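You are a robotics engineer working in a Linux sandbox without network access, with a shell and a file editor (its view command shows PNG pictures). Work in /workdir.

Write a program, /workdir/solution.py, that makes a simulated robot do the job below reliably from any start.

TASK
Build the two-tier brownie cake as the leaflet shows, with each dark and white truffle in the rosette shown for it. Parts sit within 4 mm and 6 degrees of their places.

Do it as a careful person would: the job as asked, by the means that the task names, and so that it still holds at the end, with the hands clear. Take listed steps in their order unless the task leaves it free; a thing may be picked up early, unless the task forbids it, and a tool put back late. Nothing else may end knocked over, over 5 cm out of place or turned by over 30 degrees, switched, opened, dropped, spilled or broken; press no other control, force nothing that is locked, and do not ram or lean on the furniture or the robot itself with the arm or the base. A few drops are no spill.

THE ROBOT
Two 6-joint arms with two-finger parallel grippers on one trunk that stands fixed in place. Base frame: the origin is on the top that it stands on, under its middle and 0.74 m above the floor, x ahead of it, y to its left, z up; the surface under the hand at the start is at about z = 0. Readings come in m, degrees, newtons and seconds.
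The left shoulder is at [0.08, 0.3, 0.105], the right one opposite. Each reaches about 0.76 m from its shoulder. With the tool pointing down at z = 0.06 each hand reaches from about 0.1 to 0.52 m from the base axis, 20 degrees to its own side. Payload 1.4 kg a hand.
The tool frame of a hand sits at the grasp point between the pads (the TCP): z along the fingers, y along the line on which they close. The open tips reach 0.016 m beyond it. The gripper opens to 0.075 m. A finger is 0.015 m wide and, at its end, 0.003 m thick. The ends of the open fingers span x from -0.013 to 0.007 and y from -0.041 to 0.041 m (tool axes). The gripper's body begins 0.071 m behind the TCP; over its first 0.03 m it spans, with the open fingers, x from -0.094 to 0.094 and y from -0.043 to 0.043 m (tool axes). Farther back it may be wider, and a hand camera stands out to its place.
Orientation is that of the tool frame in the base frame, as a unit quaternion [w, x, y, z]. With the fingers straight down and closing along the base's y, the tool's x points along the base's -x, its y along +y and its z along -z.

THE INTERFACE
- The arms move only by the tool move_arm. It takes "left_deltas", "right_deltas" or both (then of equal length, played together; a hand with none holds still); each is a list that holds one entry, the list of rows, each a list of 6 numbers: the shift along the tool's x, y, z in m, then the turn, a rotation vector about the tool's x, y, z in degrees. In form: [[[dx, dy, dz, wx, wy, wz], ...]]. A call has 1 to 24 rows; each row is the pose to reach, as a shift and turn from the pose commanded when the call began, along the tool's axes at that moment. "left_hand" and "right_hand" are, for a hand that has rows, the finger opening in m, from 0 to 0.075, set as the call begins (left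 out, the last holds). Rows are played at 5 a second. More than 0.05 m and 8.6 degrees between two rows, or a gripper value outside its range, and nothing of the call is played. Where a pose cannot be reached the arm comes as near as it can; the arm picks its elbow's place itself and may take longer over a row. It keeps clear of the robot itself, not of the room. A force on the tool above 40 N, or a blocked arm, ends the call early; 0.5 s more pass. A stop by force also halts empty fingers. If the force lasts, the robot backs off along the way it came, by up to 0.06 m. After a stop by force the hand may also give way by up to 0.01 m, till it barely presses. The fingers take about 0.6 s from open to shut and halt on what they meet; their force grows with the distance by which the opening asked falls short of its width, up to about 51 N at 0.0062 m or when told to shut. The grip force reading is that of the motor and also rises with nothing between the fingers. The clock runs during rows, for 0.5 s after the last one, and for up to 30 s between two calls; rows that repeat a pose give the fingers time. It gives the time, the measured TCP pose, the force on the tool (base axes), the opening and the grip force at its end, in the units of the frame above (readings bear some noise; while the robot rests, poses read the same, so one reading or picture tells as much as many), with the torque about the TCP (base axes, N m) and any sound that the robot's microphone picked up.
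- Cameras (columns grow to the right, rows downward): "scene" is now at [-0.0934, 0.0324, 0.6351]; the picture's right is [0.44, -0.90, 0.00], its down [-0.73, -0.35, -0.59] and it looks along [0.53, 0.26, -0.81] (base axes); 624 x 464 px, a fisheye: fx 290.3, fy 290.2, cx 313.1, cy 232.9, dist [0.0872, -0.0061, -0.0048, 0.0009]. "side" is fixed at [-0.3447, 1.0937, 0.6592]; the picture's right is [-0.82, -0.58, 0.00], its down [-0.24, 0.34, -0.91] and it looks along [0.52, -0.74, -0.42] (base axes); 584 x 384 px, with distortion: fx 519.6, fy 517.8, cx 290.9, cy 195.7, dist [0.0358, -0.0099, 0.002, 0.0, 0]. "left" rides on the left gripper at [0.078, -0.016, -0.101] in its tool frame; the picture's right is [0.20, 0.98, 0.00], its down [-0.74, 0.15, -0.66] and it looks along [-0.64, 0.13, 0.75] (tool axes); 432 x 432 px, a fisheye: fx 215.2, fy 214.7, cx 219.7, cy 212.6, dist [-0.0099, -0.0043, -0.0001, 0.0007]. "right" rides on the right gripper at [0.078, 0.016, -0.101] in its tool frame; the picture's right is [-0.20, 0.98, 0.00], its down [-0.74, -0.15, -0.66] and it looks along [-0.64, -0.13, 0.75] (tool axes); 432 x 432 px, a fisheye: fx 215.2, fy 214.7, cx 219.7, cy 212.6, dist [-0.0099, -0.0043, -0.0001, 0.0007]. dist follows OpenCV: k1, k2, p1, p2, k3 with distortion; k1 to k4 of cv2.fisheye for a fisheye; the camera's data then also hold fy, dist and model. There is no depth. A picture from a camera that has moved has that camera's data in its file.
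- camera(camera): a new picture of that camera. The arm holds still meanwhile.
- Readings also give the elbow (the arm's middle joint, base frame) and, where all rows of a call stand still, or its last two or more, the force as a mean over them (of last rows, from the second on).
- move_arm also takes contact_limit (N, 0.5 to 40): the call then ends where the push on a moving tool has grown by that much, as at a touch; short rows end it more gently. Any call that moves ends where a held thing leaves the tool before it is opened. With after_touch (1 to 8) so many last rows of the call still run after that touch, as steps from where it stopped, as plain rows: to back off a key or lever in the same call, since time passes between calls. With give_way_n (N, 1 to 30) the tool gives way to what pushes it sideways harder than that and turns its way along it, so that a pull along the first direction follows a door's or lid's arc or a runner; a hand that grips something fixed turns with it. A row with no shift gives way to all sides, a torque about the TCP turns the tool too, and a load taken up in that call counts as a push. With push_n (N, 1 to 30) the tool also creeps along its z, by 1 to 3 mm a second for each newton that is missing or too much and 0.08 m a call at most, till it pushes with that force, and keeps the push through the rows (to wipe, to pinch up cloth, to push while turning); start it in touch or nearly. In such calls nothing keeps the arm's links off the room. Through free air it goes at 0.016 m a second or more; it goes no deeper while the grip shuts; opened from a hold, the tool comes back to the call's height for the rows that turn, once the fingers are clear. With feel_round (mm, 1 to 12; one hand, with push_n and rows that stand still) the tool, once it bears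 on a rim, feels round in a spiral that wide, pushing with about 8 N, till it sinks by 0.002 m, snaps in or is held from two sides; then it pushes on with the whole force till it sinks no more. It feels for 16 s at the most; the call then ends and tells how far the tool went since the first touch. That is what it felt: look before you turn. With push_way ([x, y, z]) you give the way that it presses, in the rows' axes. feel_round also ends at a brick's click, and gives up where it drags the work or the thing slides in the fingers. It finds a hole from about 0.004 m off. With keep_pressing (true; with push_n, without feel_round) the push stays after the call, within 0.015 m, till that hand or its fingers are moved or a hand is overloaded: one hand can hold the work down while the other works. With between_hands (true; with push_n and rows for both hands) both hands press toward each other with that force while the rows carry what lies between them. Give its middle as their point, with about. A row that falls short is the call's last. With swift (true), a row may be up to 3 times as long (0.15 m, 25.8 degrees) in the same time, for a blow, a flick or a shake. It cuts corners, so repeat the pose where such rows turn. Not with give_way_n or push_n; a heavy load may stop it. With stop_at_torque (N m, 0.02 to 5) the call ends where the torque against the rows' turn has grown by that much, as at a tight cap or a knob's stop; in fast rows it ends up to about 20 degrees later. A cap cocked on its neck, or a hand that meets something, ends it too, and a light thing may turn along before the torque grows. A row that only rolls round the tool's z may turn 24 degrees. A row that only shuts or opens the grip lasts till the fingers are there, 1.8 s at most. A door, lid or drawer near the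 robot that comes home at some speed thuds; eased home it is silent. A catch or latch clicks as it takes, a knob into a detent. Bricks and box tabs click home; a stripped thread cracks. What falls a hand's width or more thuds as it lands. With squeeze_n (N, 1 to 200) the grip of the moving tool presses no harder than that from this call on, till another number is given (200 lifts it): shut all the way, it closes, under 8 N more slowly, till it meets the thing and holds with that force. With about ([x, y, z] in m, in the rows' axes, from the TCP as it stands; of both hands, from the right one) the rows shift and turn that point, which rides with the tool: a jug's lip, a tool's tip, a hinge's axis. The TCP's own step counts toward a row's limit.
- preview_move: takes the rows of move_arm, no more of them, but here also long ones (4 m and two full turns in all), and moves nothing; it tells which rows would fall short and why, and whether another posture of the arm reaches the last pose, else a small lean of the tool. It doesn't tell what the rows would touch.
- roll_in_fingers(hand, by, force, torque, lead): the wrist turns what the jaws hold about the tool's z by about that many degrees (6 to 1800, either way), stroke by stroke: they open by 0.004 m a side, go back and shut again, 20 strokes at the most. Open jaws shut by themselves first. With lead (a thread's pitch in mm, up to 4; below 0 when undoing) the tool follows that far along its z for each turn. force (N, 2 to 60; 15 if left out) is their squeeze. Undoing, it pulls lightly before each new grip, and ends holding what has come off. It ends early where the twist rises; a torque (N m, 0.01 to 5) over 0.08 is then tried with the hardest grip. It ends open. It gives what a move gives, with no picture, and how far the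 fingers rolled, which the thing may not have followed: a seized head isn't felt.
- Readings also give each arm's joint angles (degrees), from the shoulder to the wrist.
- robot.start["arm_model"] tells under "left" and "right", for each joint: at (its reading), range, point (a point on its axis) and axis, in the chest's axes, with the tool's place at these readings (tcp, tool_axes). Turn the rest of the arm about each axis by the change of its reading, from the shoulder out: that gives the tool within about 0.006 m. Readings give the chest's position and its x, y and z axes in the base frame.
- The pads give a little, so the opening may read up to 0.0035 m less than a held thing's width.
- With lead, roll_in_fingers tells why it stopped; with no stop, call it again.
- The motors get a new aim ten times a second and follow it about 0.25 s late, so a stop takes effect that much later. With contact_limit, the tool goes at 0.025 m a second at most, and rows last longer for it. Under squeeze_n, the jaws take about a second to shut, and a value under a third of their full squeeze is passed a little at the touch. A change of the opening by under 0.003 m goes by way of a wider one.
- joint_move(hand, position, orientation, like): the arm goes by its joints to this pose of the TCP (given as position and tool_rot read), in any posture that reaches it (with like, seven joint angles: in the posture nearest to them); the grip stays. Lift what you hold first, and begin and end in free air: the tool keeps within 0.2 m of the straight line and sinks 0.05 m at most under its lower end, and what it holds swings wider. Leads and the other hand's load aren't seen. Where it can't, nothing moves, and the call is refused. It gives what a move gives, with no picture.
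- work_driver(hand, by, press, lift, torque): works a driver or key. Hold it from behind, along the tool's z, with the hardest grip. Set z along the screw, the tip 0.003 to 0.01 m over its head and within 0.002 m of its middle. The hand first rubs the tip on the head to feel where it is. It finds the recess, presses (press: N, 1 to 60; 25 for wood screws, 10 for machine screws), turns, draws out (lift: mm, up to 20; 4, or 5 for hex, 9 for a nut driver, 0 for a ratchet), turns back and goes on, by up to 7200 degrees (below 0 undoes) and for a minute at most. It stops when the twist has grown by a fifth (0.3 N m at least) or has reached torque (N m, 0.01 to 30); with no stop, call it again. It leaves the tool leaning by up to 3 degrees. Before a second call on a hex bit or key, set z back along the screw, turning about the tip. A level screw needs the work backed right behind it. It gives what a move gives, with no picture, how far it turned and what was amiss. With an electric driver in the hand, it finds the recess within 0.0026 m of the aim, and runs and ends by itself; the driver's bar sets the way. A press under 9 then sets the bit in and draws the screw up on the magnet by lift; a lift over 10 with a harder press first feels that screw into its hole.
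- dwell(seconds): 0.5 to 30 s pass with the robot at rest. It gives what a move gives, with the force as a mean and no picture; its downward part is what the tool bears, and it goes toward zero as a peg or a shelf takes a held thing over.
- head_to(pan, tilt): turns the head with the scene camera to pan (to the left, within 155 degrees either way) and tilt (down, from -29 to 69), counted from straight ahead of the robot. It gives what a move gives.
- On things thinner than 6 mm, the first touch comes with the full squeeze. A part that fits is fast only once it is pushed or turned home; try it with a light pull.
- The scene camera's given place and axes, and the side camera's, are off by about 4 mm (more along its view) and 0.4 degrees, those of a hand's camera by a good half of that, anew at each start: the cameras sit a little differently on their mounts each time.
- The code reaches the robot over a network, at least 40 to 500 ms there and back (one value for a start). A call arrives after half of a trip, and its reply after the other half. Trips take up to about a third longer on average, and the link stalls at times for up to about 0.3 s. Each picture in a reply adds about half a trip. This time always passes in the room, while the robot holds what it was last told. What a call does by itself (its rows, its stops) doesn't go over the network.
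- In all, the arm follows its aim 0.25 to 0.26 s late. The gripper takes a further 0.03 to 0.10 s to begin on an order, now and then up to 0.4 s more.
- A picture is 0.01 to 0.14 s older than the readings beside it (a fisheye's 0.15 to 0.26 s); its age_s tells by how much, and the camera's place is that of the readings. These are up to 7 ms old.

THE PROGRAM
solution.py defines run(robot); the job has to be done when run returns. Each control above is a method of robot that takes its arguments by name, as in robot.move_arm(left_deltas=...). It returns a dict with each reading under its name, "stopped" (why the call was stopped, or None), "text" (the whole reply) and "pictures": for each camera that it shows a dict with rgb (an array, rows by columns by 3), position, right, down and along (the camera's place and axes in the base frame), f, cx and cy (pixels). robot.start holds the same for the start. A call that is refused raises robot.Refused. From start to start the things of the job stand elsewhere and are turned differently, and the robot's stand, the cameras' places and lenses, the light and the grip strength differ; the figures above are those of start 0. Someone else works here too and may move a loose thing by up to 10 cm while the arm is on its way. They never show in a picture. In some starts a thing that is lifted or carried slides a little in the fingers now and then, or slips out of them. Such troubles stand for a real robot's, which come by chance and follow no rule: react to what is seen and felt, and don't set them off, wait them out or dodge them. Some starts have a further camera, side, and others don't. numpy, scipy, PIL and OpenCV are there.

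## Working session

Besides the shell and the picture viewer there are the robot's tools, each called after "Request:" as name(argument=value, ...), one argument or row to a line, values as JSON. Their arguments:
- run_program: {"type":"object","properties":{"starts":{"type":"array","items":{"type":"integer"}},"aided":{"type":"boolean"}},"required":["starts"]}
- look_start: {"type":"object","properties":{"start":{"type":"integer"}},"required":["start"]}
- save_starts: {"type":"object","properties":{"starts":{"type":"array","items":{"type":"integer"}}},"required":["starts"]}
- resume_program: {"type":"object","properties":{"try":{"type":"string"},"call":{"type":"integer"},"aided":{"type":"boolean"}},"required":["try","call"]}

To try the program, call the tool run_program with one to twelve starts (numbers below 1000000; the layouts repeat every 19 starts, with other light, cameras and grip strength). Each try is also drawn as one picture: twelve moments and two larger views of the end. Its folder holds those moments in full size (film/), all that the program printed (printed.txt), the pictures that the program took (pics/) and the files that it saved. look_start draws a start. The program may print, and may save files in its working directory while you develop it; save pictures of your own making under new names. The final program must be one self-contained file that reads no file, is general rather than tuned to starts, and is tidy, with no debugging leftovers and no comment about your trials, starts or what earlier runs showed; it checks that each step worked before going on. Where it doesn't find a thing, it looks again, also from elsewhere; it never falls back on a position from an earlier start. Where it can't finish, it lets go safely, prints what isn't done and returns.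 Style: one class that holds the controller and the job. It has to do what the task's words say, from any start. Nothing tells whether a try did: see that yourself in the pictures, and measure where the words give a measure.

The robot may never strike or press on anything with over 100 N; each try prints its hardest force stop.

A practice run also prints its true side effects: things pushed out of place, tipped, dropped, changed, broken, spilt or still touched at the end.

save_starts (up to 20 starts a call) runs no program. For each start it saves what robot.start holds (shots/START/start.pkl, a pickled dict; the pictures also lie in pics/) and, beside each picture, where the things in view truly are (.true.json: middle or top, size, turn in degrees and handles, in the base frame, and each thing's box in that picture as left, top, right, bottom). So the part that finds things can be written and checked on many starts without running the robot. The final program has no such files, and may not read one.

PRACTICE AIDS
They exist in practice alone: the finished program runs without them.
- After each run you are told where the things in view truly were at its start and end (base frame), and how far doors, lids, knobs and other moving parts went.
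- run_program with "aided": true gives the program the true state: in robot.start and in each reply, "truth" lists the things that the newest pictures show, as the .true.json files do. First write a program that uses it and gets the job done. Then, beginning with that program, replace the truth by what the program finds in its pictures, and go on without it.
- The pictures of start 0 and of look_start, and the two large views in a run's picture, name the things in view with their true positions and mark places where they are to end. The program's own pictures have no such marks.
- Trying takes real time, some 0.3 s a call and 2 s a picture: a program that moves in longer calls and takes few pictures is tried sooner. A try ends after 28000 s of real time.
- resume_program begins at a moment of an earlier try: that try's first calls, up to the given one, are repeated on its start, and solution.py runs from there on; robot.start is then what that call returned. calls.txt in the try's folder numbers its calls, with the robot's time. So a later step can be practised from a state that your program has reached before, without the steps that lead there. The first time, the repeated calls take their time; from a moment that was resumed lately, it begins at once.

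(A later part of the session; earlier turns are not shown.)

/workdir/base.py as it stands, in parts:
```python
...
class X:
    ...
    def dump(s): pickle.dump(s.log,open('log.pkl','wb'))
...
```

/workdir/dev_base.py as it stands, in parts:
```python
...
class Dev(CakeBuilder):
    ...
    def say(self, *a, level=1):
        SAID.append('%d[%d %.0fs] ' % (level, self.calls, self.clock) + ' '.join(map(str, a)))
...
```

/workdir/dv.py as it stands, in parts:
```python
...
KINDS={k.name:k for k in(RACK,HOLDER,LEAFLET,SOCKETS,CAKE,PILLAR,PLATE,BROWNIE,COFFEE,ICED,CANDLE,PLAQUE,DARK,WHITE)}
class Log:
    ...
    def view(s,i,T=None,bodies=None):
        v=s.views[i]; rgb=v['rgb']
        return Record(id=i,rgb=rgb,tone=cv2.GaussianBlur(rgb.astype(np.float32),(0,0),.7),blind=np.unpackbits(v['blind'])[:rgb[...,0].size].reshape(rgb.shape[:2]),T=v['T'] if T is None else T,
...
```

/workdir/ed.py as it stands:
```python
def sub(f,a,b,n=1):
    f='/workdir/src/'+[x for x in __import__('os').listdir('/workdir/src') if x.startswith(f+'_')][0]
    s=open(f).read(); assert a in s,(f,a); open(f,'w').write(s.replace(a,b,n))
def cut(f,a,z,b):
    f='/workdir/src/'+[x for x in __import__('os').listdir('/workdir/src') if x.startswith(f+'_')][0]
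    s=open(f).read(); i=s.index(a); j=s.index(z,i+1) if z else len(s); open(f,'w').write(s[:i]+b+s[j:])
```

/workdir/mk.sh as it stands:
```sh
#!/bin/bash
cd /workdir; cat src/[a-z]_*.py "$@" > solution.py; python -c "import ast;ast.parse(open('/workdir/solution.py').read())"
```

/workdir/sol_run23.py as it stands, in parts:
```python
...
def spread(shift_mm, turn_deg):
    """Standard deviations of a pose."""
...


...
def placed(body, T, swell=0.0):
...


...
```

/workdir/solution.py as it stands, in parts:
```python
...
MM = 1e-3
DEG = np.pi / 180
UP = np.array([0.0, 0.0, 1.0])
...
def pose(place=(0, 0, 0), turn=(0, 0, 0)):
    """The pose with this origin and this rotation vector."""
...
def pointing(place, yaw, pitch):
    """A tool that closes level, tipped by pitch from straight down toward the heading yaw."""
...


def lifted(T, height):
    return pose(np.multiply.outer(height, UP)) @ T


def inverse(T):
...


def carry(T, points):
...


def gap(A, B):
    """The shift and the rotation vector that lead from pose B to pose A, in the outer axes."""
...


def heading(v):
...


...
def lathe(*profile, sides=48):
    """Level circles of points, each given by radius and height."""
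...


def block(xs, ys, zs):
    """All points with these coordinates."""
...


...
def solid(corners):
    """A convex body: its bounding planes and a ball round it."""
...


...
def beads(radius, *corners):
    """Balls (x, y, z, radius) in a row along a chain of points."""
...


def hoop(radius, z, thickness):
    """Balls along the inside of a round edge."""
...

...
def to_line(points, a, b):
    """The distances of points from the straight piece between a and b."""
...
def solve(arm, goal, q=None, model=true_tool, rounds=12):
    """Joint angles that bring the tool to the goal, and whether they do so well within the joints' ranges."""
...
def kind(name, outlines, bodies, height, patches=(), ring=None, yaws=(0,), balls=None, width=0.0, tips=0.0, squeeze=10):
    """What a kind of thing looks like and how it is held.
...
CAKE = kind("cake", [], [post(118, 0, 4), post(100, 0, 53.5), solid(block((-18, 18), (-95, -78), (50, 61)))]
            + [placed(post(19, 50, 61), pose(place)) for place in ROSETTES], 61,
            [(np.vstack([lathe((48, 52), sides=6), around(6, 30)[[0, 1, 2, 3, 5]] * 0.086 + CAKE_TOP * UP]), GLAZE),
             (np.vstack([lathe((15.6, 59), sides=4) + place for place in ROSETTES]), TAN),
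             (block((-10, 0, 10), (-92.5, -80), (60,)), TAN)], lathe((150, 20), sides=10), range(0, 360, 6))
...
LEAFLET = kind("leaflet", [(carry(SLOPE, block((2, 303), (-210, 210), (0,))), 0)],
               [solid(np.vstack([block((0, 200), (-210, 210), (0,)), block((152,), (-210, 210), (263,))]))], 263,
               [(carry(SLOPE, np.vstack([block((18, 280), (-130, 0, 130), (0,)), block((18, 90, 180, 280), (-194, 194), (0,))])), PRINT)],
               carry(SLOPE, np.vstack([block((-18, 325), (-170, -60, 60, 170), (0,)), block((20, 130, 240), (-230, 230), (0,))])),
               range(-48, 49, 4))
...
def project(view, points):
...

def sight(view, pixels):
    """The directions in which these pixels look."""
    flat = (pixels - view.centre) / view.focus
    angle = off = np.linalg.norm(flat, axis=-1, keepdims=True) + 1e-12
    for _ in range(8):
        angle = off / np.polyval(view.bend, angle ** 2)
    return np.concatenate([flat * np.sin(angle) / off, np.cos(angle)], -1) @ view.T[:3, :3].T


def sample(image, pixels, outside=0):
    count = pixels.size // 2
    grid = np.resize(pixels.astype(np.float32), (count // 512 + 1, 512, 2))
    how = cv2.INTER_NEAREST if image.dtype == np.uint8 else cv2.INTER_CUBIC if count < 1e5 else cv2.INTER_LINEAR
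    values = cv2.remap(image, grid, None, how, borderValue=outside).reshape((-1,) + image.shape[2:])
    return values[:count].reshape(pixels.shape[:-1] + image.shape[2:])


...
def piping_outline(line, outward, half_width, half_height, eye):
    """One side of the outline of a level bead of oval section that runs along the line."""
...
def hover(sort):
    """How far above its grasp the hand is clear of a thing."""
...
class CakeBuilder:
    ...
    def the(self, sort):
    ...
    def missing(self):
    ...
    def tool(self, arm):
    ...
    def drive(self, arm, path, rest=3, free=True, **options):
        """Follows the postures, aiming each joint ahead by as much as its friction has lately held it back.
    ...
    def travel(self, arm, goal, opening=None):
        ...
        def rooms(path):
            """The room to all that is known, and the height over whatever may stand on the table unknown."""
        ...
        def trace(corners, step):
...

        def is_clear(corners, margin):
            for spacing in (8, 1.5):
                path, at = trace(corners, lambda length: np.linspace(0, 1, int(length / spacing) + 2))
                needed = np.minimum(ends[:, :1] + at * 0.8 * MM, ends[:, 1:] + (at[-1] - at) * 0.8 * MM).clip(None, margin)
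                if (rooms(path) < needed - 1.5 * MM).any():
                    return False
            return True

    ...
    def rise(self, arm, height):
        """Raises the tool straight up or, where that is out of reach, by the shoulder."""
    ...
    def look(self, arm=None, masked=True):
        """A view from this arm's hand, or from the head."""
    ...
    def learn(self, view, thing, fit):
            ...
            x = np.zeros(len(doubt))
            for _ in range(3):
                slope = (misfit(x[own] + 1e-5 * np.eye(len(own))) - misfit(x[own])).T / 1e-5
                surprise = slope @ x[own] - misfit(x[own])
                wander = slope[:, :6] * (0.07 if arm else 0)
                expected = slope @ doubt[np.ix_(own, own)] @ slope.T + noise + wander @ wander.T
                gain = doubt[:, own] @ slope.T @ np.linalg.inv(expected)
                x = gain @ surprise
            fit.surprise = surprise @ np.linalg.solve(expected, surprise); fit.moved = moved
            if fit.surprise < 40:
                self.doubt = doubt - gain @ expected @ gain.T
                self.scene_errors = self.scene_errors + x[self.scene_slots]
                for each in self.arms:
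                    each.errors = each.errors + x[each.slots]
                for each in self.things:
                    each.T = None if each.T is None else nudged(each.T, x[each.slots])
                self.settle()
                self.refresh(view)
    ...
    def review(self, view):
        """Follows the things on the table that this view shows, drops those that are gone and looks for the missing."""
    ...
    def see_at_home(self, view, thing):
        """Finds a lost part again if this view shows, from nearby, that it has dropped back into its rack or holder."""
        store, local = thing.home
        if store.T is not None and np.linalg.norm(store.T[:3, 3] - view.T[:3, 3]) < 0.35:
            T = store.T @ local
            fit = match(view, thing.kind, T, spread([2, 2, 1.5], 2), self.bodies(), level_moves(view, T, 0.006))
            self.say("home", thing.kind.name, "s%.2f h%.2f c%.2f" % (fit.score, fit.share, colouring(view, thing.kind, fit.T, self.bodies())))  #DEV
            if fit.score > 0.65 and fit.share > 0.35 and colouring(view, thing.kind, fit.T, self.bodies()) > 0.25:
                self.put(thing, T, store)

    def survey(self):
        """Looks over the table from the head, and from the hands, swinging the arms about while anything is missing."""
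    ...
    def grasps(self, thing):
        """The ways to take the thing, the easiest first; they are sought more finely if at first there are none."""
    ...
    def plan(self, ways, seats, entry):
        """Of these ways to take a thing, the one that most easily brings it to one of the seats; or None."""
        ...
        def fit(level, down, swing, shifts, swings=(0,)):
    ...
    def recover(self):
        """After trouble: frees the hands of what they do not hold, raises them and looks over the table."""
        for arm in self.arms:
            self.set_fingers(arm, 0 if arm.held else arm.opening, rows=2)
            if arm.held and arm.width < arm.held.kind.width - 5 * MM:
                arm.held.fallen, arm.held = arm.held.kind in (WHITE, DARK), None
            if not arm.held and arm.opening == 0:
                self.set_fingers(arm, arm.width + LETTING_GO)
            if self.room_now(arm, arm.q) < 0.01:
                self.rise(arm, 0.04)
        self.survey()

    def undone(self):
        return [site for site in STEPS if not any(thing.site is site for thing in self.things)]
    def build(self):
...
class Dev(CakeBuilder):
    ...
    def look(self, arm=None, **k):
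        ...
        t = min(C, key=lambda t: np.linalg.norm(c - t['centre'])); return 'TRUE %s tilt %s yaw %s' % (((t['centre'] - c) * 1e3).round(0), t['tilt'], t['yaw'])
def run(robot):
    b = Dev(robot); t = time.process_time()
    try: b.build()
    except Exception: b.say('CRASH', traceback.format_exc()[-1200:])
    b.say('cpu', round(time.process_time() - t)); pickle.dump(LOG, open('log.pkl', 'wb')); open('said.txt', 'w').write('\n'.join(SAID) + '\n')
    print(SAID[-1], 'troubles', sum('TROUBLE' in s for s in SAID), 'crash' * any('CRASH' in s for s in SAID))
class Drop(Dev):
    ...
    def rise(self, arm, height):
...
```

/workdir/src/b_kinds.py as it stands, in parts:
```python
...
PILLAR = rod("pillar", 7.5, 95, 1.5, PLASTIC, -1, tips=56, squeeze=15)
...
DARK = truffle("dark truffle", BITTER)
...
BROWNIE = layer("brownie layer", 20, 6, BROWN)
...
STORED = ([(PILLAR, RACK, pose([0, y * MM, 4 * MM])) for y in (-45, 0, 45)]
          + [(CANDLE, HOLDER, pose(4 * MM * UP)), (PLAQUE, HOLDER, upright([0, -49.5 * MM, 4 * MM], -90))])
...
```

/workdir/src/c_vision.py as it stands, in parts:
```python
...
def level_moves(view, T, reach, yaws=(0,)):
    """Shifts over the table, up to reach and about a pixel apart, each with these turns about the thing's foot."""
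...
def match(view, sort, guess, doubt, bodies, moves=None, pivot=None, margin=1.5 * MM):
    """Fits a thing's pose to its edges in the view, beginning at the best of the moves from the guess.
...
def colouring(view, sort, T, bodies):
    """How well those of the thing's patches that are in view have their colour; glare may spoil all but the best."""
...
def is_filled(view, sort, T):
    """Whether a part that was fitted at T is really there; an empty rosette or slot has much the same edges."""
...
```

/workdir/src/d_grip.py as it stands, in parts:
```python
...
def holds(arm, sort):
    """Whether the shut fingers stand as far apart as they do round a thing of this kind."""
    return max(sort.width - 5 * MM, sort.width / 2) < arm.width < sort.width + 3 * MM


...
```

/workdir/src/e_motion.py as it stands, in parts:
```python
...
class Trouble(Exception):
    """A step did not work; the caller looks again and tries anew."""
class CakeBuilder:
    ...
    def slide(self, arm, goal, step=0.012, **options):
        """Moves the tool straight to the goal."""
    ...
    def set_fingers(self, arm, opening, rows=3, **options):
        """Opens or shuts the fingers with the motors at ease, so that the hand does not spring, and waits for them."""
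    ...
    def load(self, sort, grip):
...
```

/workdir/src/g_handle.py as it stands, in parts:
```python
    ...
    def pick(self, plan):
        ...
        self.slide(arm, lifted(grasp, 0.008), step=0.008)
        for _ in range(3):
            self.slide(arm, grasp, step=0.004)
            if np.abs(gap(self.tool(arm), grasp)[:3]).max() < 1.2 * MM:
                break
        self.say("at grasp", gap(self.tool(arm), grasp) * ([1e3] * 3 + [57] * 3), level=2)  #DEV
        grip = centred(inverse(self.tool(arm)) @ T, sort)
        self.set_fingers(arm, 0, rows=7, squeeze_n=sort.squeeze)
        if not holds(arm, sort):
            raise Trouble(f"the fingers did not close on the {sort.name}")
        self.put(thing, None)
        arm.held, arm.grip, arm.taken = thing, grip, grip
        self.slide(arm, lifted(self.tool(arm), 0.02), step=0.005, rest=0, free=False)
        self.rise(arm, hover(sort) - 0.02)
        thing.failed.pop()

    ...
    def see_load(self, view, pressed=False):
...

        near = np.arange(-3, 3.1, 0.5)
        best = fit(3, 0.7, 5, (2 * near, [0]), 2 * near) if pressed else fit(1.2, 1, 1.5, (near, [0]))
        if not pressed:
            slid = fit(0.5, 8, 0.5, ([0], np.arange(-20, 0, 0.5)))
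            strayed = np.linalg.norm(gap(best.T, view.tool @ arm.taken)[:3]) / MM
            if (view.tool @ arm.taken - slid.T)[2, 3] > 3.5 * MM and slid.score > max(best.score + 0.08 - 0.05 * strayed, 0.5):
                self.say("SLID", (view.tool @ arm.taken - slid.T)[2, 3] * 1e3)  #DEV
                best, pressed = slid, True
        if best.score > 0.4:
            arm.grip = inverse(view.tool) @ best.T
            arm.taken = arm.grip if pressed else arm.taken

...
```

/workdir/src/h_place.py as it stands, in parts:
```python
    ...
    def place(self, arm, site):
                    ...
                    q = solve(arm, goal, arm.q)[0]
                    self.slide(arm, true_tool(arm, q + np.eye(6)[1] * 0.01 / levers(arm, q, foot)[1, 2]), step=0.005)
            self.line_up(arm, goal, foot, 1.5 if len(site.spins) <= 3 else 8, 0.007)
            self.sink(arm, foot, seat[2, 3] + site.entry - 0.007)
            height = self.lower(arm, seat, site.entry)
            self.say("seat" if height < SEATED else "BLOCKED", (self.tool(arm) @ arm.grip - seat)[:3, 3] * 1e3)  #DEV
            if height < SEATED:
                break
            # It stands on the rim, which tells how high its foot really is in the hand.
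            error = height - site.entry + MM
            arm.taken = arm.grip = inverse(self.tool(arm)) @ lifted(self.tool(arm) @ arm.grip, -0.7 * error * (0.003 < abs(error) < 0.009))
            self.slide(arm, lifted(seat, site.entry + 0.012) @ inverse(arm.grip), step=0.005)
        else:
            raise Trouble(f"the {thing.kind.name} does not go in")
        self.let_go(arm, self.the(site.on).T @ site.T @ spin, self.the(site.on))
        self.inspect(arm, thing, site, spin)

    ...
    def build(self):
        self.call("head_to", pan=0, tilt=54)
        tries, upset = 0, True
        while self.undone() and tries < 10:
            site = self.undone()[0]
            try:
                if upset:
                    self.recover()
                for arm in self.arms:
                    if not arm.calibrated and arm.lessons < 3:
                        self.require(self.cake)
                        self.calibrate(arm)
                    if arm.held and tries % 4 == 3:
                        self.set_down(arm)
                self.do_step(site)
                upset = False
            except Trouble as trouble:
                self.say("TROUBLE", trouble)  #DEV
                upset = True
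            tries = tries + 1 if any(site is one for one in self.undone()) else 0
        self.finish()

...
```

```bash
cd /workdir && cat > t67.py <<'EOF'
from dv import *
import collections
R=collections.defaultdict(list)
for r,st in [(23,s) for s in range(112,124)][int(sys.argv[1])::2]:
    L=Log(r,st)
    for i,d in L.views.items():
        if not d['arm']: continue
        things=[(KINDS[n],T,base) for n,T,base,loc,site in d['things'] if T is not None]
        v=None
        for part,store,local in STORED:
            S=[T for k,T,_ in things if k is store]
            if not S or np.linalg.norm(S[0][:3,3]-d['T'][:3,3])>.35: continue
            if any(a['held'] for a in L.calls[i-1]['arms']): continue
            T=S[0]@local; here=[k is part and np.linalg.norm(X[:3,3]-T[:3,3])<.005 for k,X,_ in things]
            bodies=[placed(b,X) for (k,X,_),h in zip(things,here) if not h for b in k.bodies]
            v=v or L.view(i)
            f=match(v,part,T,spread([2,2,1.5],2),bodies,level_moves(v,T,.006))
            if f.share>.35: R[part.name,any(here)].append((f.score,colouring(v,part,f.T,bodies)))
pickle.dump(dict(R),open(f'pn{sys.argv[1]}.pkl','wb'))
EOF
(OMP_NUM_THREADS=1 python t67.py 0 & OMP_NUM_THREADS=1 python t67.py 1; wait) 2>&1 | tail -5
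python - <<'EOF'
import pickle,numpy as np
np.set_printoptions(precision=2,suppress=True,linewidth=200)
A=[pickle.load(open(f'/workdir/pn{k}.pkl','rb')) for k in (0,1)]
for k in sorted(A[0]):
    P=np.array(A[0][k]+A[1].get(k,[])); print(k,len(P),'score pct',np.percentile(P[:,0],[0,10,50,90,99,100]),'pass now %.2f'%((P[:,0]>.65)&(P[:,1]>.25)).mean(),'score only %.2f  %.2f'%((P[:,0]>.65).mean(),(P[:,0]>.75).mean()))
EOF
```

```text
('candle', True) 132 score pct [0.9  0.95 1.   1.   1.   1.  ] pass now 1.00 score only 1.00  1.00
('pillar', False) 131 score pct [0.   0.   0.06 0.2  0.33 0.37] pass now 0.00 score only 0.00  0.00
('pillar', True) 138 score pct [0.44 0.64 0.9  1.   1.   1.  ] pass now 0.31 score only 0.89  0.69
('plaque', False) 44 score pct [0.   0.03 0.11 0.32 0.7  0.72] pass now 0.02 score only 0.05  0.00
('plaque', True) 68 score pct [0.71 0.82 0.94 1.   1.   1.  ] pass now 1.00 score only 1.00  0.97
```

```bash
cd /workdir && cat > p1.py <<'EOF'
from ed import *
sub('d', '''    """Whether the shut fingers stand as far apart as they do round a thing of this kind."""
    return max(sort.width - 5 * MM, sort.width / 2) < arm.width < sort.width + 3 * MM''', '''    """Whether the shut fingers stand far enough apart to have a thing of this kind between them."""
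    return arm.width > max(sort.width - 5 * MM, sort.width / 2)''')
sub('g', "if not holds(arm, sort):", "if not holds(arm, sort) or arm.width > sort.width + 3 * MM:")
sub('f', "if fit.score > 0.65 and fit.share > 0.35 and colouring(view, thing.kind, fit.T, self.bodies()) > 0.25:", "if fit.score > 0.73 and fit.share > 0.35 and is_filled(view, thing.kind, fit.T):")
sub('f', '''            fit.surprise = surprise @ np.linalg.solve(expected, surprise); fit.moved = moved
            if fit.surprise < 40:''', '''            fit.surprise = surprise @ np.linalg.solve(expected, surprise); fit.moved = moved  #DEV
            if surprise @ np.linalg.solve(expected, surprise) < 40:''')
sub('h', '''                self.rise(arm, 0.04)
        self.survey()''', '''                self.rise(arm, 0.04)
            if arm.calibrated and self.missing():
                self.review(self.look(arm))
        self.survey()''')
EOF
python p1.py
cat > final.sh <<'EOF'
#!/bin/bash
cd /workdir; { cat src/[a-z]_*.py | grep -v '#DEV$'; printf '\n\ndef run(robot):\n    CakeBuilder(robot).build()\n'; } | cat -s | python -c "
import sys,re
s=sys.stdin.read()
s=re.sub(r'\n\n(?=(def |class |# -{20}))','\n\n\n',s)
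s=re.sub(r'(# -{20,}[^\n]*\n(?:#[^\n]*\n)*)\n\n','\\\\1\n',s)
s=re.sub(r'(\n    (?:return|raise) [^\n]*\n|\n {8}[^\n]*\n)\n(?=[A-Z_]+(, [A-Z_]+)* = |# [A-Z])','\\\\1\n\n',s)
open('solution.py','w').write(s)"
python -c "import ast;ast.parse(open('/workdir/solution.py').read())"
EOF
chmod +x final.sh; ./final.sh; wc solution.py; awk 'length>130{print FILENAME":"FNR": "length}' solution.py; awk 'length>120' solution.py | wc -l; python -m pyflakes solution.py 2>&1 | head; python -m pycodestyle --max-line-length=130 solution.py 2>&1 | head
python - <<'EOF'
import ast,re,collections
s=open('/workdir/solution.py').read(); t=ast.parse(s)
words=collections.Counter(re.findall(r'[A-Za-z_]\w*',s))
for n in ast.walk(t):
    if isinstance(n,ast.FunctionDef):
        if words[n.name]<2: print('unused def',n.name)
        names=collections.Counter(x.id for x in ast.walk(n) if isinstance(x,ast.Name) and isinstance(x.ctx,ast.Load))
        for x in ast.walk(n):
            if isinstance(x,ast.Name) and isinstance(x.ctx,ast.Store) and not names[x.id] and x.id!='_': print('unused local',n.name,x.id)
        for a in n.args.args:
            if not names[a.arg] and a.arg!='self': print('unused arg',n.name,a.arg)
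for n in t.body:
    if isinstance(n,ast.Assign):
        for x in ast.walk(n):
            if isinstance(x,ast.Name) and isinstance(x.ctx,ast.Store) and words[x.id]<2: print('unused const',x.id)
print([w for w in ('say','tell','versus','DEBUG','PITCH','DEV') if words[w]])
EOF
```

```text
 1646 11379 88955 solution.py
solution.py:103: 133
solution.py:119: 132
solution.py:192: 131
solution.py:380: 138
solution.py:768: 132
solution.py:1081: 134
solution.py:1117: 131
solution.py:1272: 132
solution.py:1340: 132
solution.py:1467: 139
38
python3.13: No module named pyflakes
python3.13: No module named pycodestyle
unused def sight
unused def __init__
['tell']
```

```bash
cd /workdir && grep -n "tell\b" solution.py; for f in src/*.py; do grep -v '#DEV$' $f | awk -v f=${f:4:1} 'length>120{print f"|"length"|"$0}'; done
```

```text
608:    The result has the pose T, what the edges tell about it (info), the share of the outline that was
1367:        One camera cannot tell a slide downward from a shift toward it. So the fit keeps close to the grip
a|133|    inner = np.c_[np.where(ways[:, 0] < 0, xs[0] + corner, xs[1] - corner), np.where(ways[:, 1] < 0, ys[0] + corner, ys[1] - corner)]
a|132|    return Record(planes=body.planes @ inverse(T) - [0, 0, 0, swell], middle=T[:3, :3] @ body.middle + T[:3, 3], radius=body.radius)
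a|131|GUARDS = np.vstack([beads(33, (79, 19, -114)), beads(31, (-6, -49, -64), (-6, 49, -64)), beads(69, (-46, 0, -110), (-46, 0, -190))]
a|127|    """The room left before the robot would refuse the posture: from the hand to the upper arm, the arms' feet and the pole."""
a|124|             to_line(mirrored, base * [1, 1, 0], base) - 0.029 - foreign, np.linalg.norm(beside.clip(0), axis=-1) - foreign,
b|121|                  screens=[], yaws=np.array(yaws, float), balls=balls, width=width * MM, tips=tips * MM, squeeze=squeeze)
b|123|    return kind(name, [(shape, 0)], [post(12, 0, 22)], 22, [(lathe((8.5, 11), sides=8), colour)], lathe((21, 11), sides=8),
b|124|    outlines = [(lathe((29.7, 0), (29.7, height)), 0), (lathe((hole, height)), 1), *(edges or [(lathe((29.7, height)), 0)])]
b|138|               [(carry(SLOPE, np.vstack([block((18, 280), (-130, 0, 130), (0,)), block((18, 90, 180, 280), (-194, 194), (0,))])), PRINT)],
b|130|               carry(SLOPE, np.vstack([block((-18, 325), (-170, -60, 60, 170), (0,)), block((20, 130, 240), (-230, 230), (0,))])),
b|123|PLAQUE = kind("plaque", [(block((-17, 17), (-2.5, 2.5), (0, 36)), 0)], [solid(block((-17, 17), (-2.5, 2.5), (0, 36)))], 36,
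b|130|             [post(50, 0, 14), post(4.7, 14, 62)], 62, [(lathe((22, 14), (41, 14), sides=8), PLASTIC)], lathe((64, 10), sides=12),
b|123|    """Where a part belongs in the frame of the thing it goes on, how far above that it first meets it, its turns there."""
c|125|    return (sample(view.blind, project(view, points), 1) == 0) & ~hidden(view.T[:3, 3], points, view.bodies + bodies, margin)
c|126|        pieces.append(piping_outline(place + 56.9 * MM * UP + ways * 15.6 * MM, side * ways, 3.8 * MM, 4.4 * MM, eye) + (-1,))
c|125|    return Record(T=T, info=info[:6, :6] - np.outer(info[:6, 6], info[6, :6]) / (info[6, 6] + prior[6, 6]), share=line.share,
e|132|        self.things += [Record(kind=sort, base=self.the(on), local=local, home=(self.the(on), local)) for sort, on, local in STORED]
e|124|        return [placed(body, T) for thing, T in poses if not any(thing is one for one in but) for body in thing.kind.bodies]
e|122|        counts = 1 + np.maximum(np.linalg.norm(steps[:, :3], axis=1) / 0.046, np.linalg.norm(steps[:, 3:], axis=1) / 0.14)
e|127|            arm.refused += [part[int(row) - 1] for row in re.findall(r"row (\d+): the arm would meet the robot's body", short)]
e|123|        apart = (cdist(own[..., :3].reshape(-1, 3), mate[:, :3]) - mate[:, 3]).min(1).reshape(own.shape[:-1]) - own[..., 3]
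e|124|        """Takes the arm to the posture goal along the shortest way found that keeps clear; the fingers widen only there."""
e|123|                needed = np.minimum(ends[:, :1] + at * 0.8 * MM, ends[:, 1:] + (at[-1] - at) * 0.8 * MM).clip(None, margin)
e|127|        raises = np.array([[0, -a, a * k, -a * m, 0, 0] for a in (6, 13, 22, 34) for k, m in ((0, 0), (0.7, 0.3))] + [[0] * 6])
e|123|                    path, _ = trace(way, lambda length: (1 - np.cos(np.linspace(0, np.pi, int(length / 3.2) + 3)[1:])) / 2)
f|134|        loose = spread(0.3, 0.06) if thing is self.cake else spread(8, 2) if thing.kind is LEAFLET else spread(0.5 if arm else 3, 0.3)
f|131|        for doubt, moves in [wide] if rough else [near, wide] if view.arm and sort is CAKE else [near, far] if fixture else [near]:
f|126|        wishes = [(0, 20, 0.12), (-60, 10, 0.11), (60, 10, 0.11), (45, 40, 0.12), (0, 0, 0.09), (-45, 40, 0.12), (0, 40, 0.2)]
g|121|            poses = pointing(foot + np.outer(rise, UP), heading(T[:3, 1]) - 90 + yaws, pitches) @ pose([MM, 0, -11 * MM])
g|132|                costs, above = self.strain(arm, poses, [2 * MM, hover(sort) / 2, hover(sort)], gape(sort), [thing], shut=sort.width)
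g|126|                    costs += 10 * (failure.arm is arm) * (np.linalg.norm(gap(poses, failure.grasp)[:, 3:], axis=1) < 20 * DEG)
g|129|                found += [Record(cost=costs[k], thing=thing, arm=arm, grasp=poses[k], grip=inverse(poses[k]) @ T, above=above[k])
g|123|                second = self.plan(self.grasps(Record(kind=thing.kind, T=spots[0], failed=[], fallen=False)), seats, entry)
g|132|            grasp = pose(carry(T, sort.tips * UP[None])[0] - carry(thing.T, sort.tips * UP[None])[0]) @ thing.T @ inverse(plan.grip)
g|127|            if (view.tool @ arm.taken - slid.T)[2, 3] > 3.5 * MM and slid.score > max(best.score + 0.08 - 0.05 * strayed, 0.5):
h|139|            arm.taken = arm.grip = inverse(self.tool(arm)) @ lifted(self.tool(arm) @ arm.grip, -0.7 * error * (0.003 < abs(error) < 0.009))
h|124|        """Lowers the load step by step till it bears, and wiggles it if it sticks past the rim. Returns its height then."""
h|121|            fit = match(view, sort, seat, spread([2.5, 2.5, 1.5], 3), self.bodies(thing), level_moves(view, seat, 0.008))
```

```bash
cd /workdir && rm -rf src_v6 && cp -r src src_v6 && cat > p1.py <<'EOF'
from ed import *
sub('a','''xs[1] - corner), np.where(ways[:, 1]''','''xs[1] - corner),
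                  np.where(ways[:, 1]''')
sub('a','''[0, 0, 0, swell], middle=T[:3, :3] @ body.middle + T[:3, 3], radius=body.radius)''','''[0, 0, 0, swell], radius=body.radius,
                  middle=T[:3, :3] @ body.middle + T[:3, 3])''')
sub('a','''(-6, 49, -64)), beads(69''','''(-6, 49, -64)),
                    beads(69''')
sub('a','''The room left before the robot would refuse the posture: from the hand to the upper arm, the arms' feet and the pole.''','''The room from the hand to the upper arm, the arms' feet and the pole; the robot refuses to go without any.''')
sub('a','''- 0.029 - foreign, np.linalg.norm(beside.clip(0), axis=-1) - foreign,
             to_line(hand''','''- 0.029 - foreign,
             np.linalg.norm(beside.clip(0), axis=-1) - foreign, to_line(hand''')
sub('b','''balls=balls, width=width * MM, tips=tips * MM, squeeze=squeeze)''','''balls=balls, width=width * MM, tips=tips * MM,
                  squeeze=squeeze)''')
sub('b','''colour)], lathe((21, 11), sides=8),
                balls''','''colour)],
                lathe((21, 11), sides=8), balls''')
sub('b','''(lathe((hole, height)), 1), *(edges''','''(lathe((hole, height)), 1),
                *(edges''')
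sub('b','''(-130, 0, 130), (0,)), block((18, 90''','''(-130, 0, 130), (0,)),
                                         block((18, 90''')
sub('b','''(-170, -60, 60, 170), (0,)), block((20''','''(-170, -60, 60, 170), (0,)),
                                       block((20''')
sub('b','''PLAQUE = kind("plaque", [(block((-17, 17), (-2.5, 2.5), (0, 36)), 0)], [solid(block((-17, 17), (-2.5, 2.5), (0, 36)))], 36,
''','''TABLET = block((-17, 17), (-2.5, 2.5), (0, 36))
PLAQUE = kind("plaque", [(TABLET, 0)], [solid(TABLET)], 36,
''')
sub('b','''PLASTIC)], lathe((64, 10), sides=12),
             balls=np.vstack([hoop(50, 7, 7), hoop(30, 7, 7)]), width''','''PLASTIC)],
             lathe((64, 10), sides=12), balls=np.vstack([hoop(50, 7, 7), hoop(30, 7, 7)]),
             width''')
sub('b','''Where a part belongs in the frame of the thing it goes on, how far above that it first meets it, its turns there.''','''Where a part belongs on the thing it goes on, how far above that it first meets it, and its turns there.''')
sub('c','''    return (sample(view.blind, project(view, points), 1) == 0) & ~hidden''','''    shown = sample(view.blind, project(view, points), 1) == 0
    return shown & ~hidden''')
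sub('c','''        pieces.append(piping_outline(place + 56.9 * MM * UP + ways * 15.6 * MM, side''','''        line = place + 56.9 * MM * UP + ways * 15.6 * MM
        pieces.append(piping_outline(line, side''')
sub('c','''prior[6, 6]), share=line.share,
                  score''','''prior[6, 6]),
                  share=line.share, score''')
cut('c','def sight(view','def sample(','')
sub('e','''home=(self.the(on), local)) for sort''','''home=(self.the(on), local))
                        for sort''')
sub('e','''for one in but) for body in''','''for one in but)
                for body in''')
sub('e','''        counts = 1 + np.maximum(np.linalg.norm(steps[:, :3], axis=1) / 0.046, np.linalg.norm(steps[:, 3:], axis=1) / 0.14)''','''        counts = 1 + (np.linalg.norm(steps.reshape(-1, 2, 3), axis=2) / [0.046, 0.14]).max(1)''')
sub('e','''            arm.refused += [part[int(row) - 1] for row in re.findall(r"row (\\d+): the arm would meet the robot's body", short)]''','''            refused = re.findall(r"row (\\d+): the arm would meet the robot's body", short)
            arm.refused += [part[int(row) - 1] for row in refused]''')
sub('e','''        apart = (cdist(own[..., :3].reshape(-1, 3), mate[:, :3]) - mate[:, 3]).min(1).reshape(own.shape[:-1]) - own[..., 3]''','''        apart = (cdist(own[..., :3].reshape(-1, 3), mate[:, :3]) - mate[:, 3]).min(1)
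        apart = apart.reshape(own.shape[:-1]) - own[..., 3]''')
sub('e','''Takes the arm to the posture goal along the shortest way found that keeps clear; the fingers widen only there.''','''Takes the arm to the posture goal along the shortest clear way found; the fingers widen only there.''')
sub('e','''(at[-1] - at) * 0.8 * MM).clip(None, margin)
                if (rooms(path) < needed - 1.5 * MM)''','''(at[-1] - at) * 0.8 * MM)
                if (rooms(path) < needed.clip(None, margin) - 1.5 * MM)''')
sub('e','''(0.7, 0.3))] + [[0] * 6])''','''(0.7, 0.3))]
                          + [[0] * 6])''')
sub('e','''                    path, _ = trace(way, lambda length: (1 - np.cos(np.linspace(0, np.pi, int(length / 3.2) + 3)[1:])) / 2)
                    self.drive(arm, path, opening''','''                    self.drive(arm, trace(way, eased)[0], opening''')
sub('e','''        def is_clear(corners''','''        def eased(length):
            return (1 - np.cos(np.linspace(0, np.pi, int(length / 3.2) + 3)[1:])) / 2

        def is_clear(corners''')
sub('f','''        loose = spread(0.3, 0.06) if thing is self.cake else spread(8, 2) if thing.kind is LEAFLET else spread(0.5 if arm else 3, 0.3)''','''        loose = (spread(0.3, 0.06) if thing is self.cake else spread(8, 2) if thing.kind is LEAFLET
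                 else spread(0.5 if arm else 3, 0.3))''')
sub('f','''        for doubt, moves in [wide] if rough else [near, wide] if view.arm and sort is CAKE else [near, far] if fixture else [near]:''','''        further = [wide] if view.arm and sort is CAKE else [far] if fixture else []
        for doubt, moves in [wide] if rough else [near] + further:''')
sub('f','''(45, 40, 0.12), (0, 0, 0.09)''','''(45, 40, 0.12),
                  (0, 0, 0.09)''')
sub('g','''            poses = pointing(foot + np.outer(rise, UP), heading(T[:3, 1]) - 90 + yaws, pitches) @ pose([MM, 0, -11 * MM])''','''            tips = pointing(foot + np.outer(rise, UP), heading(T[:3, 1]) - 90 + yaws, pitches)
            poses, heights = tips @ pose([MM, 0, -11 * MM]), [2 * MM, hover(sort) / 2, hover(sort)]''')
sub('g','''poses, [2 * MM, hover(sort) / 2, hover(sort)], gape''','''poses, heights, gape''')
sub('g','''                    costs += 10 * (failure.arm is arm) * (np.linalg.norm(gap(poses, failure.grasp)[:, 3:], axis=1) < 20 * DEG)''','''                    alike = np.linalg.norm(gap(poses, failure.grasp)[:, 3:], axis=1) < 20 * DEG
                    costs += 10 * (failure.arm is arm) * alike''')
sub('g','''grip=inverse(poses[k]) @ T, above=above[k])
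                          for k in''','''grip=inverse(poses[k]) @ T,
                                 above=above[k]) for k in''')
sub('g','''                second = self.plan(self.grasps(Record(kind=thing.kind, T=spots[0], failed=[], fallen=False)), seats, entry)''','''                left_there = Record(kind=thing.kind, T=spots[0], failed=[], fallen=False)
                second = self.plan(self.grasps(left_there), seats, entry)''')
sub('g','''            grasp = pose(carry(T, sort.tips * UP[None])[0] - carry(thing.T, sort.tips * UP[None])[0]) @ thing.T @ inverse(plan.grip)''','''            shift = carry(T, sort.tips * UP[None])[0] - carry(thing.T, sort.tips * UP[None])[0]
            grasp = pose(shift) @ thing.T @ inverse(plan.grip)''')
sub('g','''            if (view.tool @ arm.taken - slid.T)[2, 3] > 3.5 * MM and''','''            sunk = (view.tool @ arm.taken - slid.T)[2, 3]
            if sunk > 3.5 * MM and''')
sub('h','''            arm.taken = arm.grip = inverse(self.tool(arm)) @ lifted(self.tool(arm) @ arm.grip, -0.7 * error * (0.003 < abs(error) < 0.009))''','''            sunk = 0.7 * error * (0.003 < abs(error) < 0.009)
            arm.taken = arm.grip = inverse(self.tool(arm)) @ lifted(self.tool(arm) @ arm.grip, -sunk)''')
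sub('h','''Lowers the load step by step till it bears, and wiggles it if it sticks past the rim. Returns its height then.''','''Lowers the load in steps till it bears, wiggling it if it sticks past the rim. Returns its height then.''')
sub('h','''            fit = match(view, sort, seat, spread([2.5, 2.5, 1.5], 3), self.bodies(thing), level_moves(view, seat, 0.008))''','''            moves = level_moves(view, seat, 0.008)
            fit = match(view, sort, seat, spread([2.5, 2.5, 1.5], 3), self.bodies(thing), moves)''')
EOF
python p1.py && ./final.sh; awk 'length>120{print FNR": "length": "$0}' solution.py; grep -n -B3 -A1 "^# ----\|^    # ----" solution.py | head -120
```

```text
633: 121:                   share=line.share, score=line.weights @ ((np.abs(found - rows @ step) < 0.9) * strong.clip(0, 0.5) * 2))
18-UP = np.array([0.0, 0.0, 1.0])
19-
20-
21:# ------------------------------------------------------------------ poses
22-
--
85-    return np.c_[np.cos(angle), np.sin(angle), np.zeros(count)]
86-
87-
88:# ------------------------------------------------------------------ shapes (given in mm)
89-
--
165-    return behind
166-
167-
168:# ------------------------------------------------------------------ the arms
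169-
--
311-    return [placed(body, T @ shift) for body, shift in zip(FINGER_BODIES, shifts)] + [placed(PALM_BODY, T)]
312-
313-
314:# ------------------------------------------------------------------ the things
315-# A thing's frame is at the middle of its foot. The cake's -y side has the plaque's slot.
--
439-            site(CANDLE, ICED, 8 * MM * UP, 17.5)])
440-
441-
442:# ------------------------------------------------------------------ pictures
443-
--
478-    return shown & ~hidden(view.T[:3, 3], points, view.bodies + bodies, margin)
479-
480-
481:# ------------------------------------------------------------------ outlines and their match with a picture
482-
--
633-                  share=line.share, score=line.weights @ ((np.abs(found - rows @ step) < 0.9) * strong.clip(0, 0.5) * 2))
634-
635-
636:# ------------------------------------------------------------------ colours, and finding things by them
637-
--
709-    return max(fits, key=lambda fit: fit.score * fit.merit, default=None)
710-
711-
712:# ------------------------------------------------------------------ grips
713-
--
753-    return grip
754-
755-
756:# ------------------------------------------------------------------ the controller and the job
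757-
--
779-        self.greys = {}
780-        self.unchecked = None       # a part that may be in its place but has not been seen there
781-
782:    # -------------------------------------------------------------- where the things are
783-
--
815-        """The bodies that may hide a thing, apart from its own screens."""
816-        return self.bodies(thing, *[part for part in self.things if part.base is thing and thing.kind in FIXTURES])
817-
818:    # -------------------------------------------------------------- readings
819-
--
849-    def other(self, arm):
850-        return self.arms[arm is self.arms[0]]
851-
852:    # -------------------------------------------------------------- moving
853-
--
947-            if arm.force > 3 if opening == 0 else abs(arm.width - arm.opening) < 2 * MM:
948-                break
949-
950:    # -------------------------------------------------------------- finding a way
951-
--
1035-        self.park(self.other(arm))
1036-        self.travel(arm, q, opening)
1037-
1038:    # -------------------------------------------------------------- looking
1039-
--
1246-                break
1247-        arm.calibrated, arm.lessons = seen >= 3, arm.lessons + 1
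1248-
1249:    # -------------------------------------------------------------- planning a move
1250-
--
1336-                break
1337-        return best
1338-
1339:    # -------------------------------------------------------------- picking up
1340-
--
1438-                    return
1439-        raise Trouble("the plate's sockets could not be seen")
1440-
1441:    # -------------------------------------------------------------- putting in place
1442-
--
1559-            self.put(thing, *((fits[-1], support) if fits else (None,)))
1560-        raise Trouble(f"the {sort.name} is not seen in its place")
1561-
1562:    # -------------------------------------------------------------- the job
1563-
```

```bash
cd /workdir && cat > p1.py <<'EOF'
from ed import *
sub('c','''    return Record(T=T, info=info[:6, :6] - np.outer(info[:6, 6], info[6, :6]) / (info[6, 6] + prior[6, 6]),
                  share=line.share, score=line.weights @ ((np.abs(found - rows @ step) < 0.9) * strong.clip(0, 0.5) * 2))''','''    met = (np.abs(found - rows @ step) < 0.9) * strong.clip(0, 0.5) * 2
    return Record(T=T, info=info[:6, :6] - np.outer(info[:6, 6], info[6, :6]) / (info[6, 6] + prior[6, 6]),
                  share=line.share, score=line.weights @ met)''')
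sub('h','''                self.say("TROUBLE", trouble)  #DEV
''','''                self.say("TROUBLE", trouble)  #DEV
                print(f"Looking again, as {trouble}.")
''')
sub('h','''            # It stands on the rim, which tells''','''            print(f"The {thing.kind.name} did not go down; lifting it to try again.")
            # It stands on the rim, which tells''')
sub('g','''                best, pressed = slid, True''','''                print(f"The {sort.name} has slid in the fingers; allowing for that.")
                best, pressed = slid, True''')
EOF
python p1.py
cat > x10.py <<'EOF'
class Drop(Dev):
    """Dev only: lets parts fall once, to practise the recovery."""
    dropped = ()
    def fall(self, arm, rise):
        self.dropped += (arm.held.kind.name,); self.say('DROP', arm.held.kind.name)
        self.set_fingers(arm, arm.width + 0.008); CakeBuilder.rise(self, arm, rise); self.set_fingers(arm, 0, rows=5)
    def rise(self, arm, height):
        if arm.held and arm.held.kind in (PILLAR, PLAQUE) and arm.held.kind.name not in self.dropped:
            self.slide(arm, lifted(self.tool(arm), -0.009), step=0.005)
            return self.fall(arm, 0.06)
        super().rise(arm, height)
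    def lower(self, arm, seat, entry):
        if arm.held.kind in (DARK, BROWNIE) and arm.held.kind.name not in self.dropped and self.unchecked:
            self.fall(arm, 0.05); raise Trouble('induced')
        return super().lower(arm, seat, entry)
_Dev = Dev; Dev = Drop
EOF
./mk.sh dev_base.py x10.py
```

```text
(no output)
```

Request:
run_program(
  starts=[106,111],
  aided=true,
)

```text
start 106: the program ran to its end; ended at 2135 s after 868 calls; force stops 0; side effects: none; picture: runs/027_start106/film.png
truly, at the start (base frame, m): glazed brownie cake middle [0.334, 0.135, 0.031], turned -91.0 degrees; cake pillar middle [0.46, 0.46, 0.052], turned -90.0 degrees; cake pillar middle [0.46, 0.415, 0.052], turned -90.0 degrees; cake pillar middle [0.46, 0.37, 0.052], turned -90.0 degrees; tier plate middle [0.328, 0.347, 0.031], turned 39.0 degrees; brownie layer middle [0.181, 0.368, 0.01], turned 112.0 degrees; coffee sponge layer middle [0.299, -0.111, 0.01], turned -105.0 degrees; iced top layer middle [0.509, 0.084, 0.013], turned 103.0 degrees; pink candle middle [0.385, -0.195, 0.039], turned -90.0 degrees; chocolate plaque middle [0.385, -0.244, 0.022], turned -90.0 degrees; dark truffle middle [0.45, -0.022, 0.011], turned -156.0 degrees; white truffle middle [0.428, -0.357, 0.011], turned -11.0 degrees; dark truffle middle [0.59, -0.06, 0.011], turned 141.0 degrees; white truffle middle [0.246, -0.33, 0.011], turned 98.0 degrees; dark truffle middle [0.435, -0.122, 0.011], turned -21.0 degrees; white truffle middle [0.251, -0.229, 0.011], turned -19.0 degrees
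truly, at the end (base frame, m): glazed brownie cake middle [0.334, 0.135, 0.031], turned -91.0 degrees; cake pillar middle [0.317, 0.107, 0.064], turned -152.0 degrees; cake pillar middle [0.367, 0.135, 0.064], turned 178.0 degrees; cake pillar middle [0.318, 0.165, 0.064], turned -137.0 degrees; tier plate middle [0.334, 0.136, 0.133], turned 28.0 degrees; brownie layer middle [0.334, 0.136, 0.126], turned 2.0 degrees; coffee sponge layer middle [0.333, 0.136, 0.146], turned -79.0 degrees; iced top layer middle [0.335, 0.136, 0.169], turned 117.0 degrees; pink candle middle [0.335, 0.136, 0.199], turned -62.0 degrees; chocolate plaque middle [0.247, 0.137, 0.07], turned -92.0 degrees; dark truffle middle [0.398, 0.096, 0.063], turned -128.0 degrees; white truffle middle [0.401, 0.173, 0.063], turned 45.0 degrees; dark truffle middle [0.268, 0.1, 0.063], turned 167.0 degrees; white truffle middle [0.27, 0.176, 0.063], turned 114.0 degrees; dark truffle middle [0.337, 0.211, 0.063], turned -9.0 degrees; white truffle middle [0.333, 0.059, 0.063], turned 54.0 degrees
Looking again, as the pillar has slipped out.
Looking again, as the pillar is not seen in its place.
Looking again, as induced.
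Looking again, as the cake is not where it was.
Looking again, as the plaque has slipped out.
Looking again, as the plaque is not seen in its place.
Looking again, as induced.
1[868 2135s] cpu 82 troubles 7

start 111: the program ran to its end; ended at 1542 s after 718 calls; force stops 0; side effects: none; picture: runs/027_start111/film.png
truly, at the start (base frame, m): glazed brownie cake middle [0.299, 0.051, 0.031], turned -90.0 degrees; cake pillar middle [0.46, 0.36, 0.052], turned -90.0 degrees; cake pillar middle [0.46, 0.315, 0.052], turned -90.0 degrees; cake pillar middle [0.46, 0.27, 0.052], turned -90.0 degrees; tier plate middle [0.282, 0.318, 0.031], turned 11.0 degrees; brownie layer middle [0.229, 0.482, 0.01], turned 6.0 degrees; coffee sponge layer middle [0.532, -0.311, 0.01], turned -95.0 degrees; iced top layer middle [0.312, -0.156, 0.013], turned 73.0 degrees; pink candle middle [0.385, -0.295, 0.039], turned -90.0 degrees; chocolate plaque middle [0.385, -0.344, 0.022], turned -90.0 degrees; dark truffle middle [0.386, -0.153, 0.011], turned 76.0 degrees; white truffle middle [0.312, -0.486, 0.011], turned 81.0 degrees; dark truffle middle [0.057, -0.115, 0.011], turned 10.0 degrees; white truffle middle [0.13, -0.059, 0.011], turned 70.0 degrees; dark truffle middle [0.185, -0.275, 0.011], turned -58.0 degrees; white truffle middle [0.44, -0.123, 0.011], turned 167.0 degrees
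truly, at the end (base frame, m): glazed brownie cake middle [0.299, 0.051, 0.031], turned -90.0 degrees; cake pillar middle [0.282, 0.08, 0.064], turned 166.0 degrees; cake pillar middle [0.282, 0.022, 0.064], turned -135.0 degrees; cake pillar middle [0.332, 0.052, 0.064], turned -75.0 degrees; tier plate middle [0.299, 0.051, 0.133], turned -89.0 degrees; brownie layer middle [0.299, 0.052, 0.126], turned -87.0 degrees; coffee sponge layer middle [0.298, 0.051, 0.146], turned -49.0 degrees; iced top layer middle [0.3, 0.051, 0.169], turned 100.0 degrees; pink candle middle [0.3, 0.051, 0.199], turned -32.0 degrees; chocolate plaque middle [0.212, 0.05, 0.07], turned -90.0 degrees; dark truffle middle [0.298, 0.127, 0.063], turned 108.0 degrees; white truffle middle [0.365, 0.09, 0.063], turned 154.0 degrees; dark truffle middle [0.364, 0.014, 0.063], turned 71.0 degrees; white truffle middle [0.298, -0.024, 0.063], turned 82.0 degrees; dark truffle middle [0.233, 0.014, 0.063], turned 77.0 degrees; white truffle middle [0.233, 0.09, 0.063], turned -163.0 degrees
Looking again, as the pillar has slipped out.
Looking again, as the pillar is not seen in its place.
Looking again, as induced.
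Looking again, as the plaque has slipped out.
Looking again, as the plaque is not seen in its place.
Looking again, as induced.
1[718 1542s] cpu 57 troubles 6
```

```bash
cd /workdir; for s in 106 111; do W=150 ./sd 27 $s 1 | grep -vE "^\[[0-9]*\] seat" | grep -E "DROP|TROUBLE|home|False|===|rest|GONE|BLOCK" | cut -c1-130; echo; done
```

```text
[49] === pillar left pitch 16 cost 1.8
[62] DROP pillar
[68] TROUBLE the pillar has slipped out
[111] TROUBLE the pillar is not seen in its place
[113] home pillar s0.00 h0.00 c0.00
[173] === pillar left pitch 16 cost 1.8
[177] home pillar s0.69 h0.50 c0.00
[232] === pillar left pitch 16 cost 0.8
[237] home pillar s0.73 h0.73 c0.01
[338] home pillar s0.00 h0.00 c0.00
[340] home pillar s0.71 h0.75 c0.29
[343] home pillar s0.00 h0.00 c0.00
[358] home pillar s0.00 h0.00 c0.00
[360] home pillar s0.67 h0.73 c0.00
[362] home pillar s1.00 h0.74 c0.56
[362] === pillar left pitch 16 cost 1.0
[391] === white truffle right pitch 16 cost 3.3
[417] === dark truffle left pitch 24 cost 3.9
[441] DROP dark truffle
[447] TROUBLE induced
[485] === white truffle right pitch 40 cost 6.8
[502] TROUBLE the cake is not where it was
[524] === dark truffle left pitch 32 cost 4.8
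[561] === white truffle right pitch 32 cost 6.1
[591] === dark truffle right pitch 40 cost 6.7
[621] === plaque right pitch 24 cost 3.9
[631] DROP plaque
[637] TROUBLE the plaque has slipped out
[641] home plaque s0.00 h0.00 c0.00
[646] home plaque s1.00 h0.58 c0.85
[652] CHECK plaque [2.4 -2.4 -1.1 1.7 2.9 1.5] s0.44 h0.59 False TRUE [137 -382 -48] tilt 0 yaw -91.0
[654] TROUBLE the plaque is not seen in its place
[664] home plaque s1.00 h0.58 c0.76
[664] === plaque right pitch 24 cost 3.9
[692] === tier plate left pitch 24 cost 1.7
[723] === brownie layer left pitch 16 cost 4.9
[740] DROP brownie layer
[746] TROUBLE induced
[784] === coffee sponge layer left pitch 24 cost 3.4
[814] === iced top layer left pitch 16 cost 4.2
[840] === candle left pitch 40 cost 4.5

[48] === pillar left pitch 16 cost 2.0
[62] DROP pillar
[68] TROUBLE the pillar has slipped out
[111] TROUBLE the pillar is not seen in its place
[113] home pillar s0.00 h0.00 c0.00
[173] === pillar left pitch 16 cost 2.2
[177] home pillar s0.92 h0.72 c0.96
[209] === pillar left pitch 16 cost 1.9
[243] === pillar left pitch 16 cost 0.9
[276] === white truffle left pitch 8 cost 2.4
[300] === dark truffle left pitch 16 cost 2.9
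[321] DROP dark truffle
[324] TROUBLE induced
[364] === white truffle right pitch 24 cost 3.4
[391] === dark truffle right pitch 24 cost 3.5
[422] === white truffle right pitch 24 cost 3.3
[450] === dark truffle right pitch 0 cost 3.4
[475] === plaque right pitch 20 cost 4.2
[485] DROP plaque
[491] TROUBLE the plaque has slipped out
[500] home plaque s1.00 h0.59 c0.80
[505] CHECK plaque [1 -2.1 -0.5 1.8 0.9 -1.7] s0.83 h0.60 False TRUE [173 -399 -48] tilt 0 yaw -89.0
[508] CHECK plaque [-6.3 0.2 -1.3 -1.5 -5.8 -0.6] s0.74 h0.62 False TRUE [172 -398 -48] tilt 0 yaw -89.0
[508] TROUBLE the plaque is not seen in its place
[517] home plaque s1.00 h0.59 c0.86
[517] === plaque right pitch 20 cost 4.2
[542] === tier plate left pitch 16 cost 1.6
[575] === brownie layer left pitch 24 cost 2.7
[595] DROP brownie layer
[601] TROUBLE induced
[636] === coffee sponge layer right pitch 24 cost 4.4
[665] === iced top layer right pitch 24 cost 3.5
[691] === candle right pitch 32 cost 2.6
```

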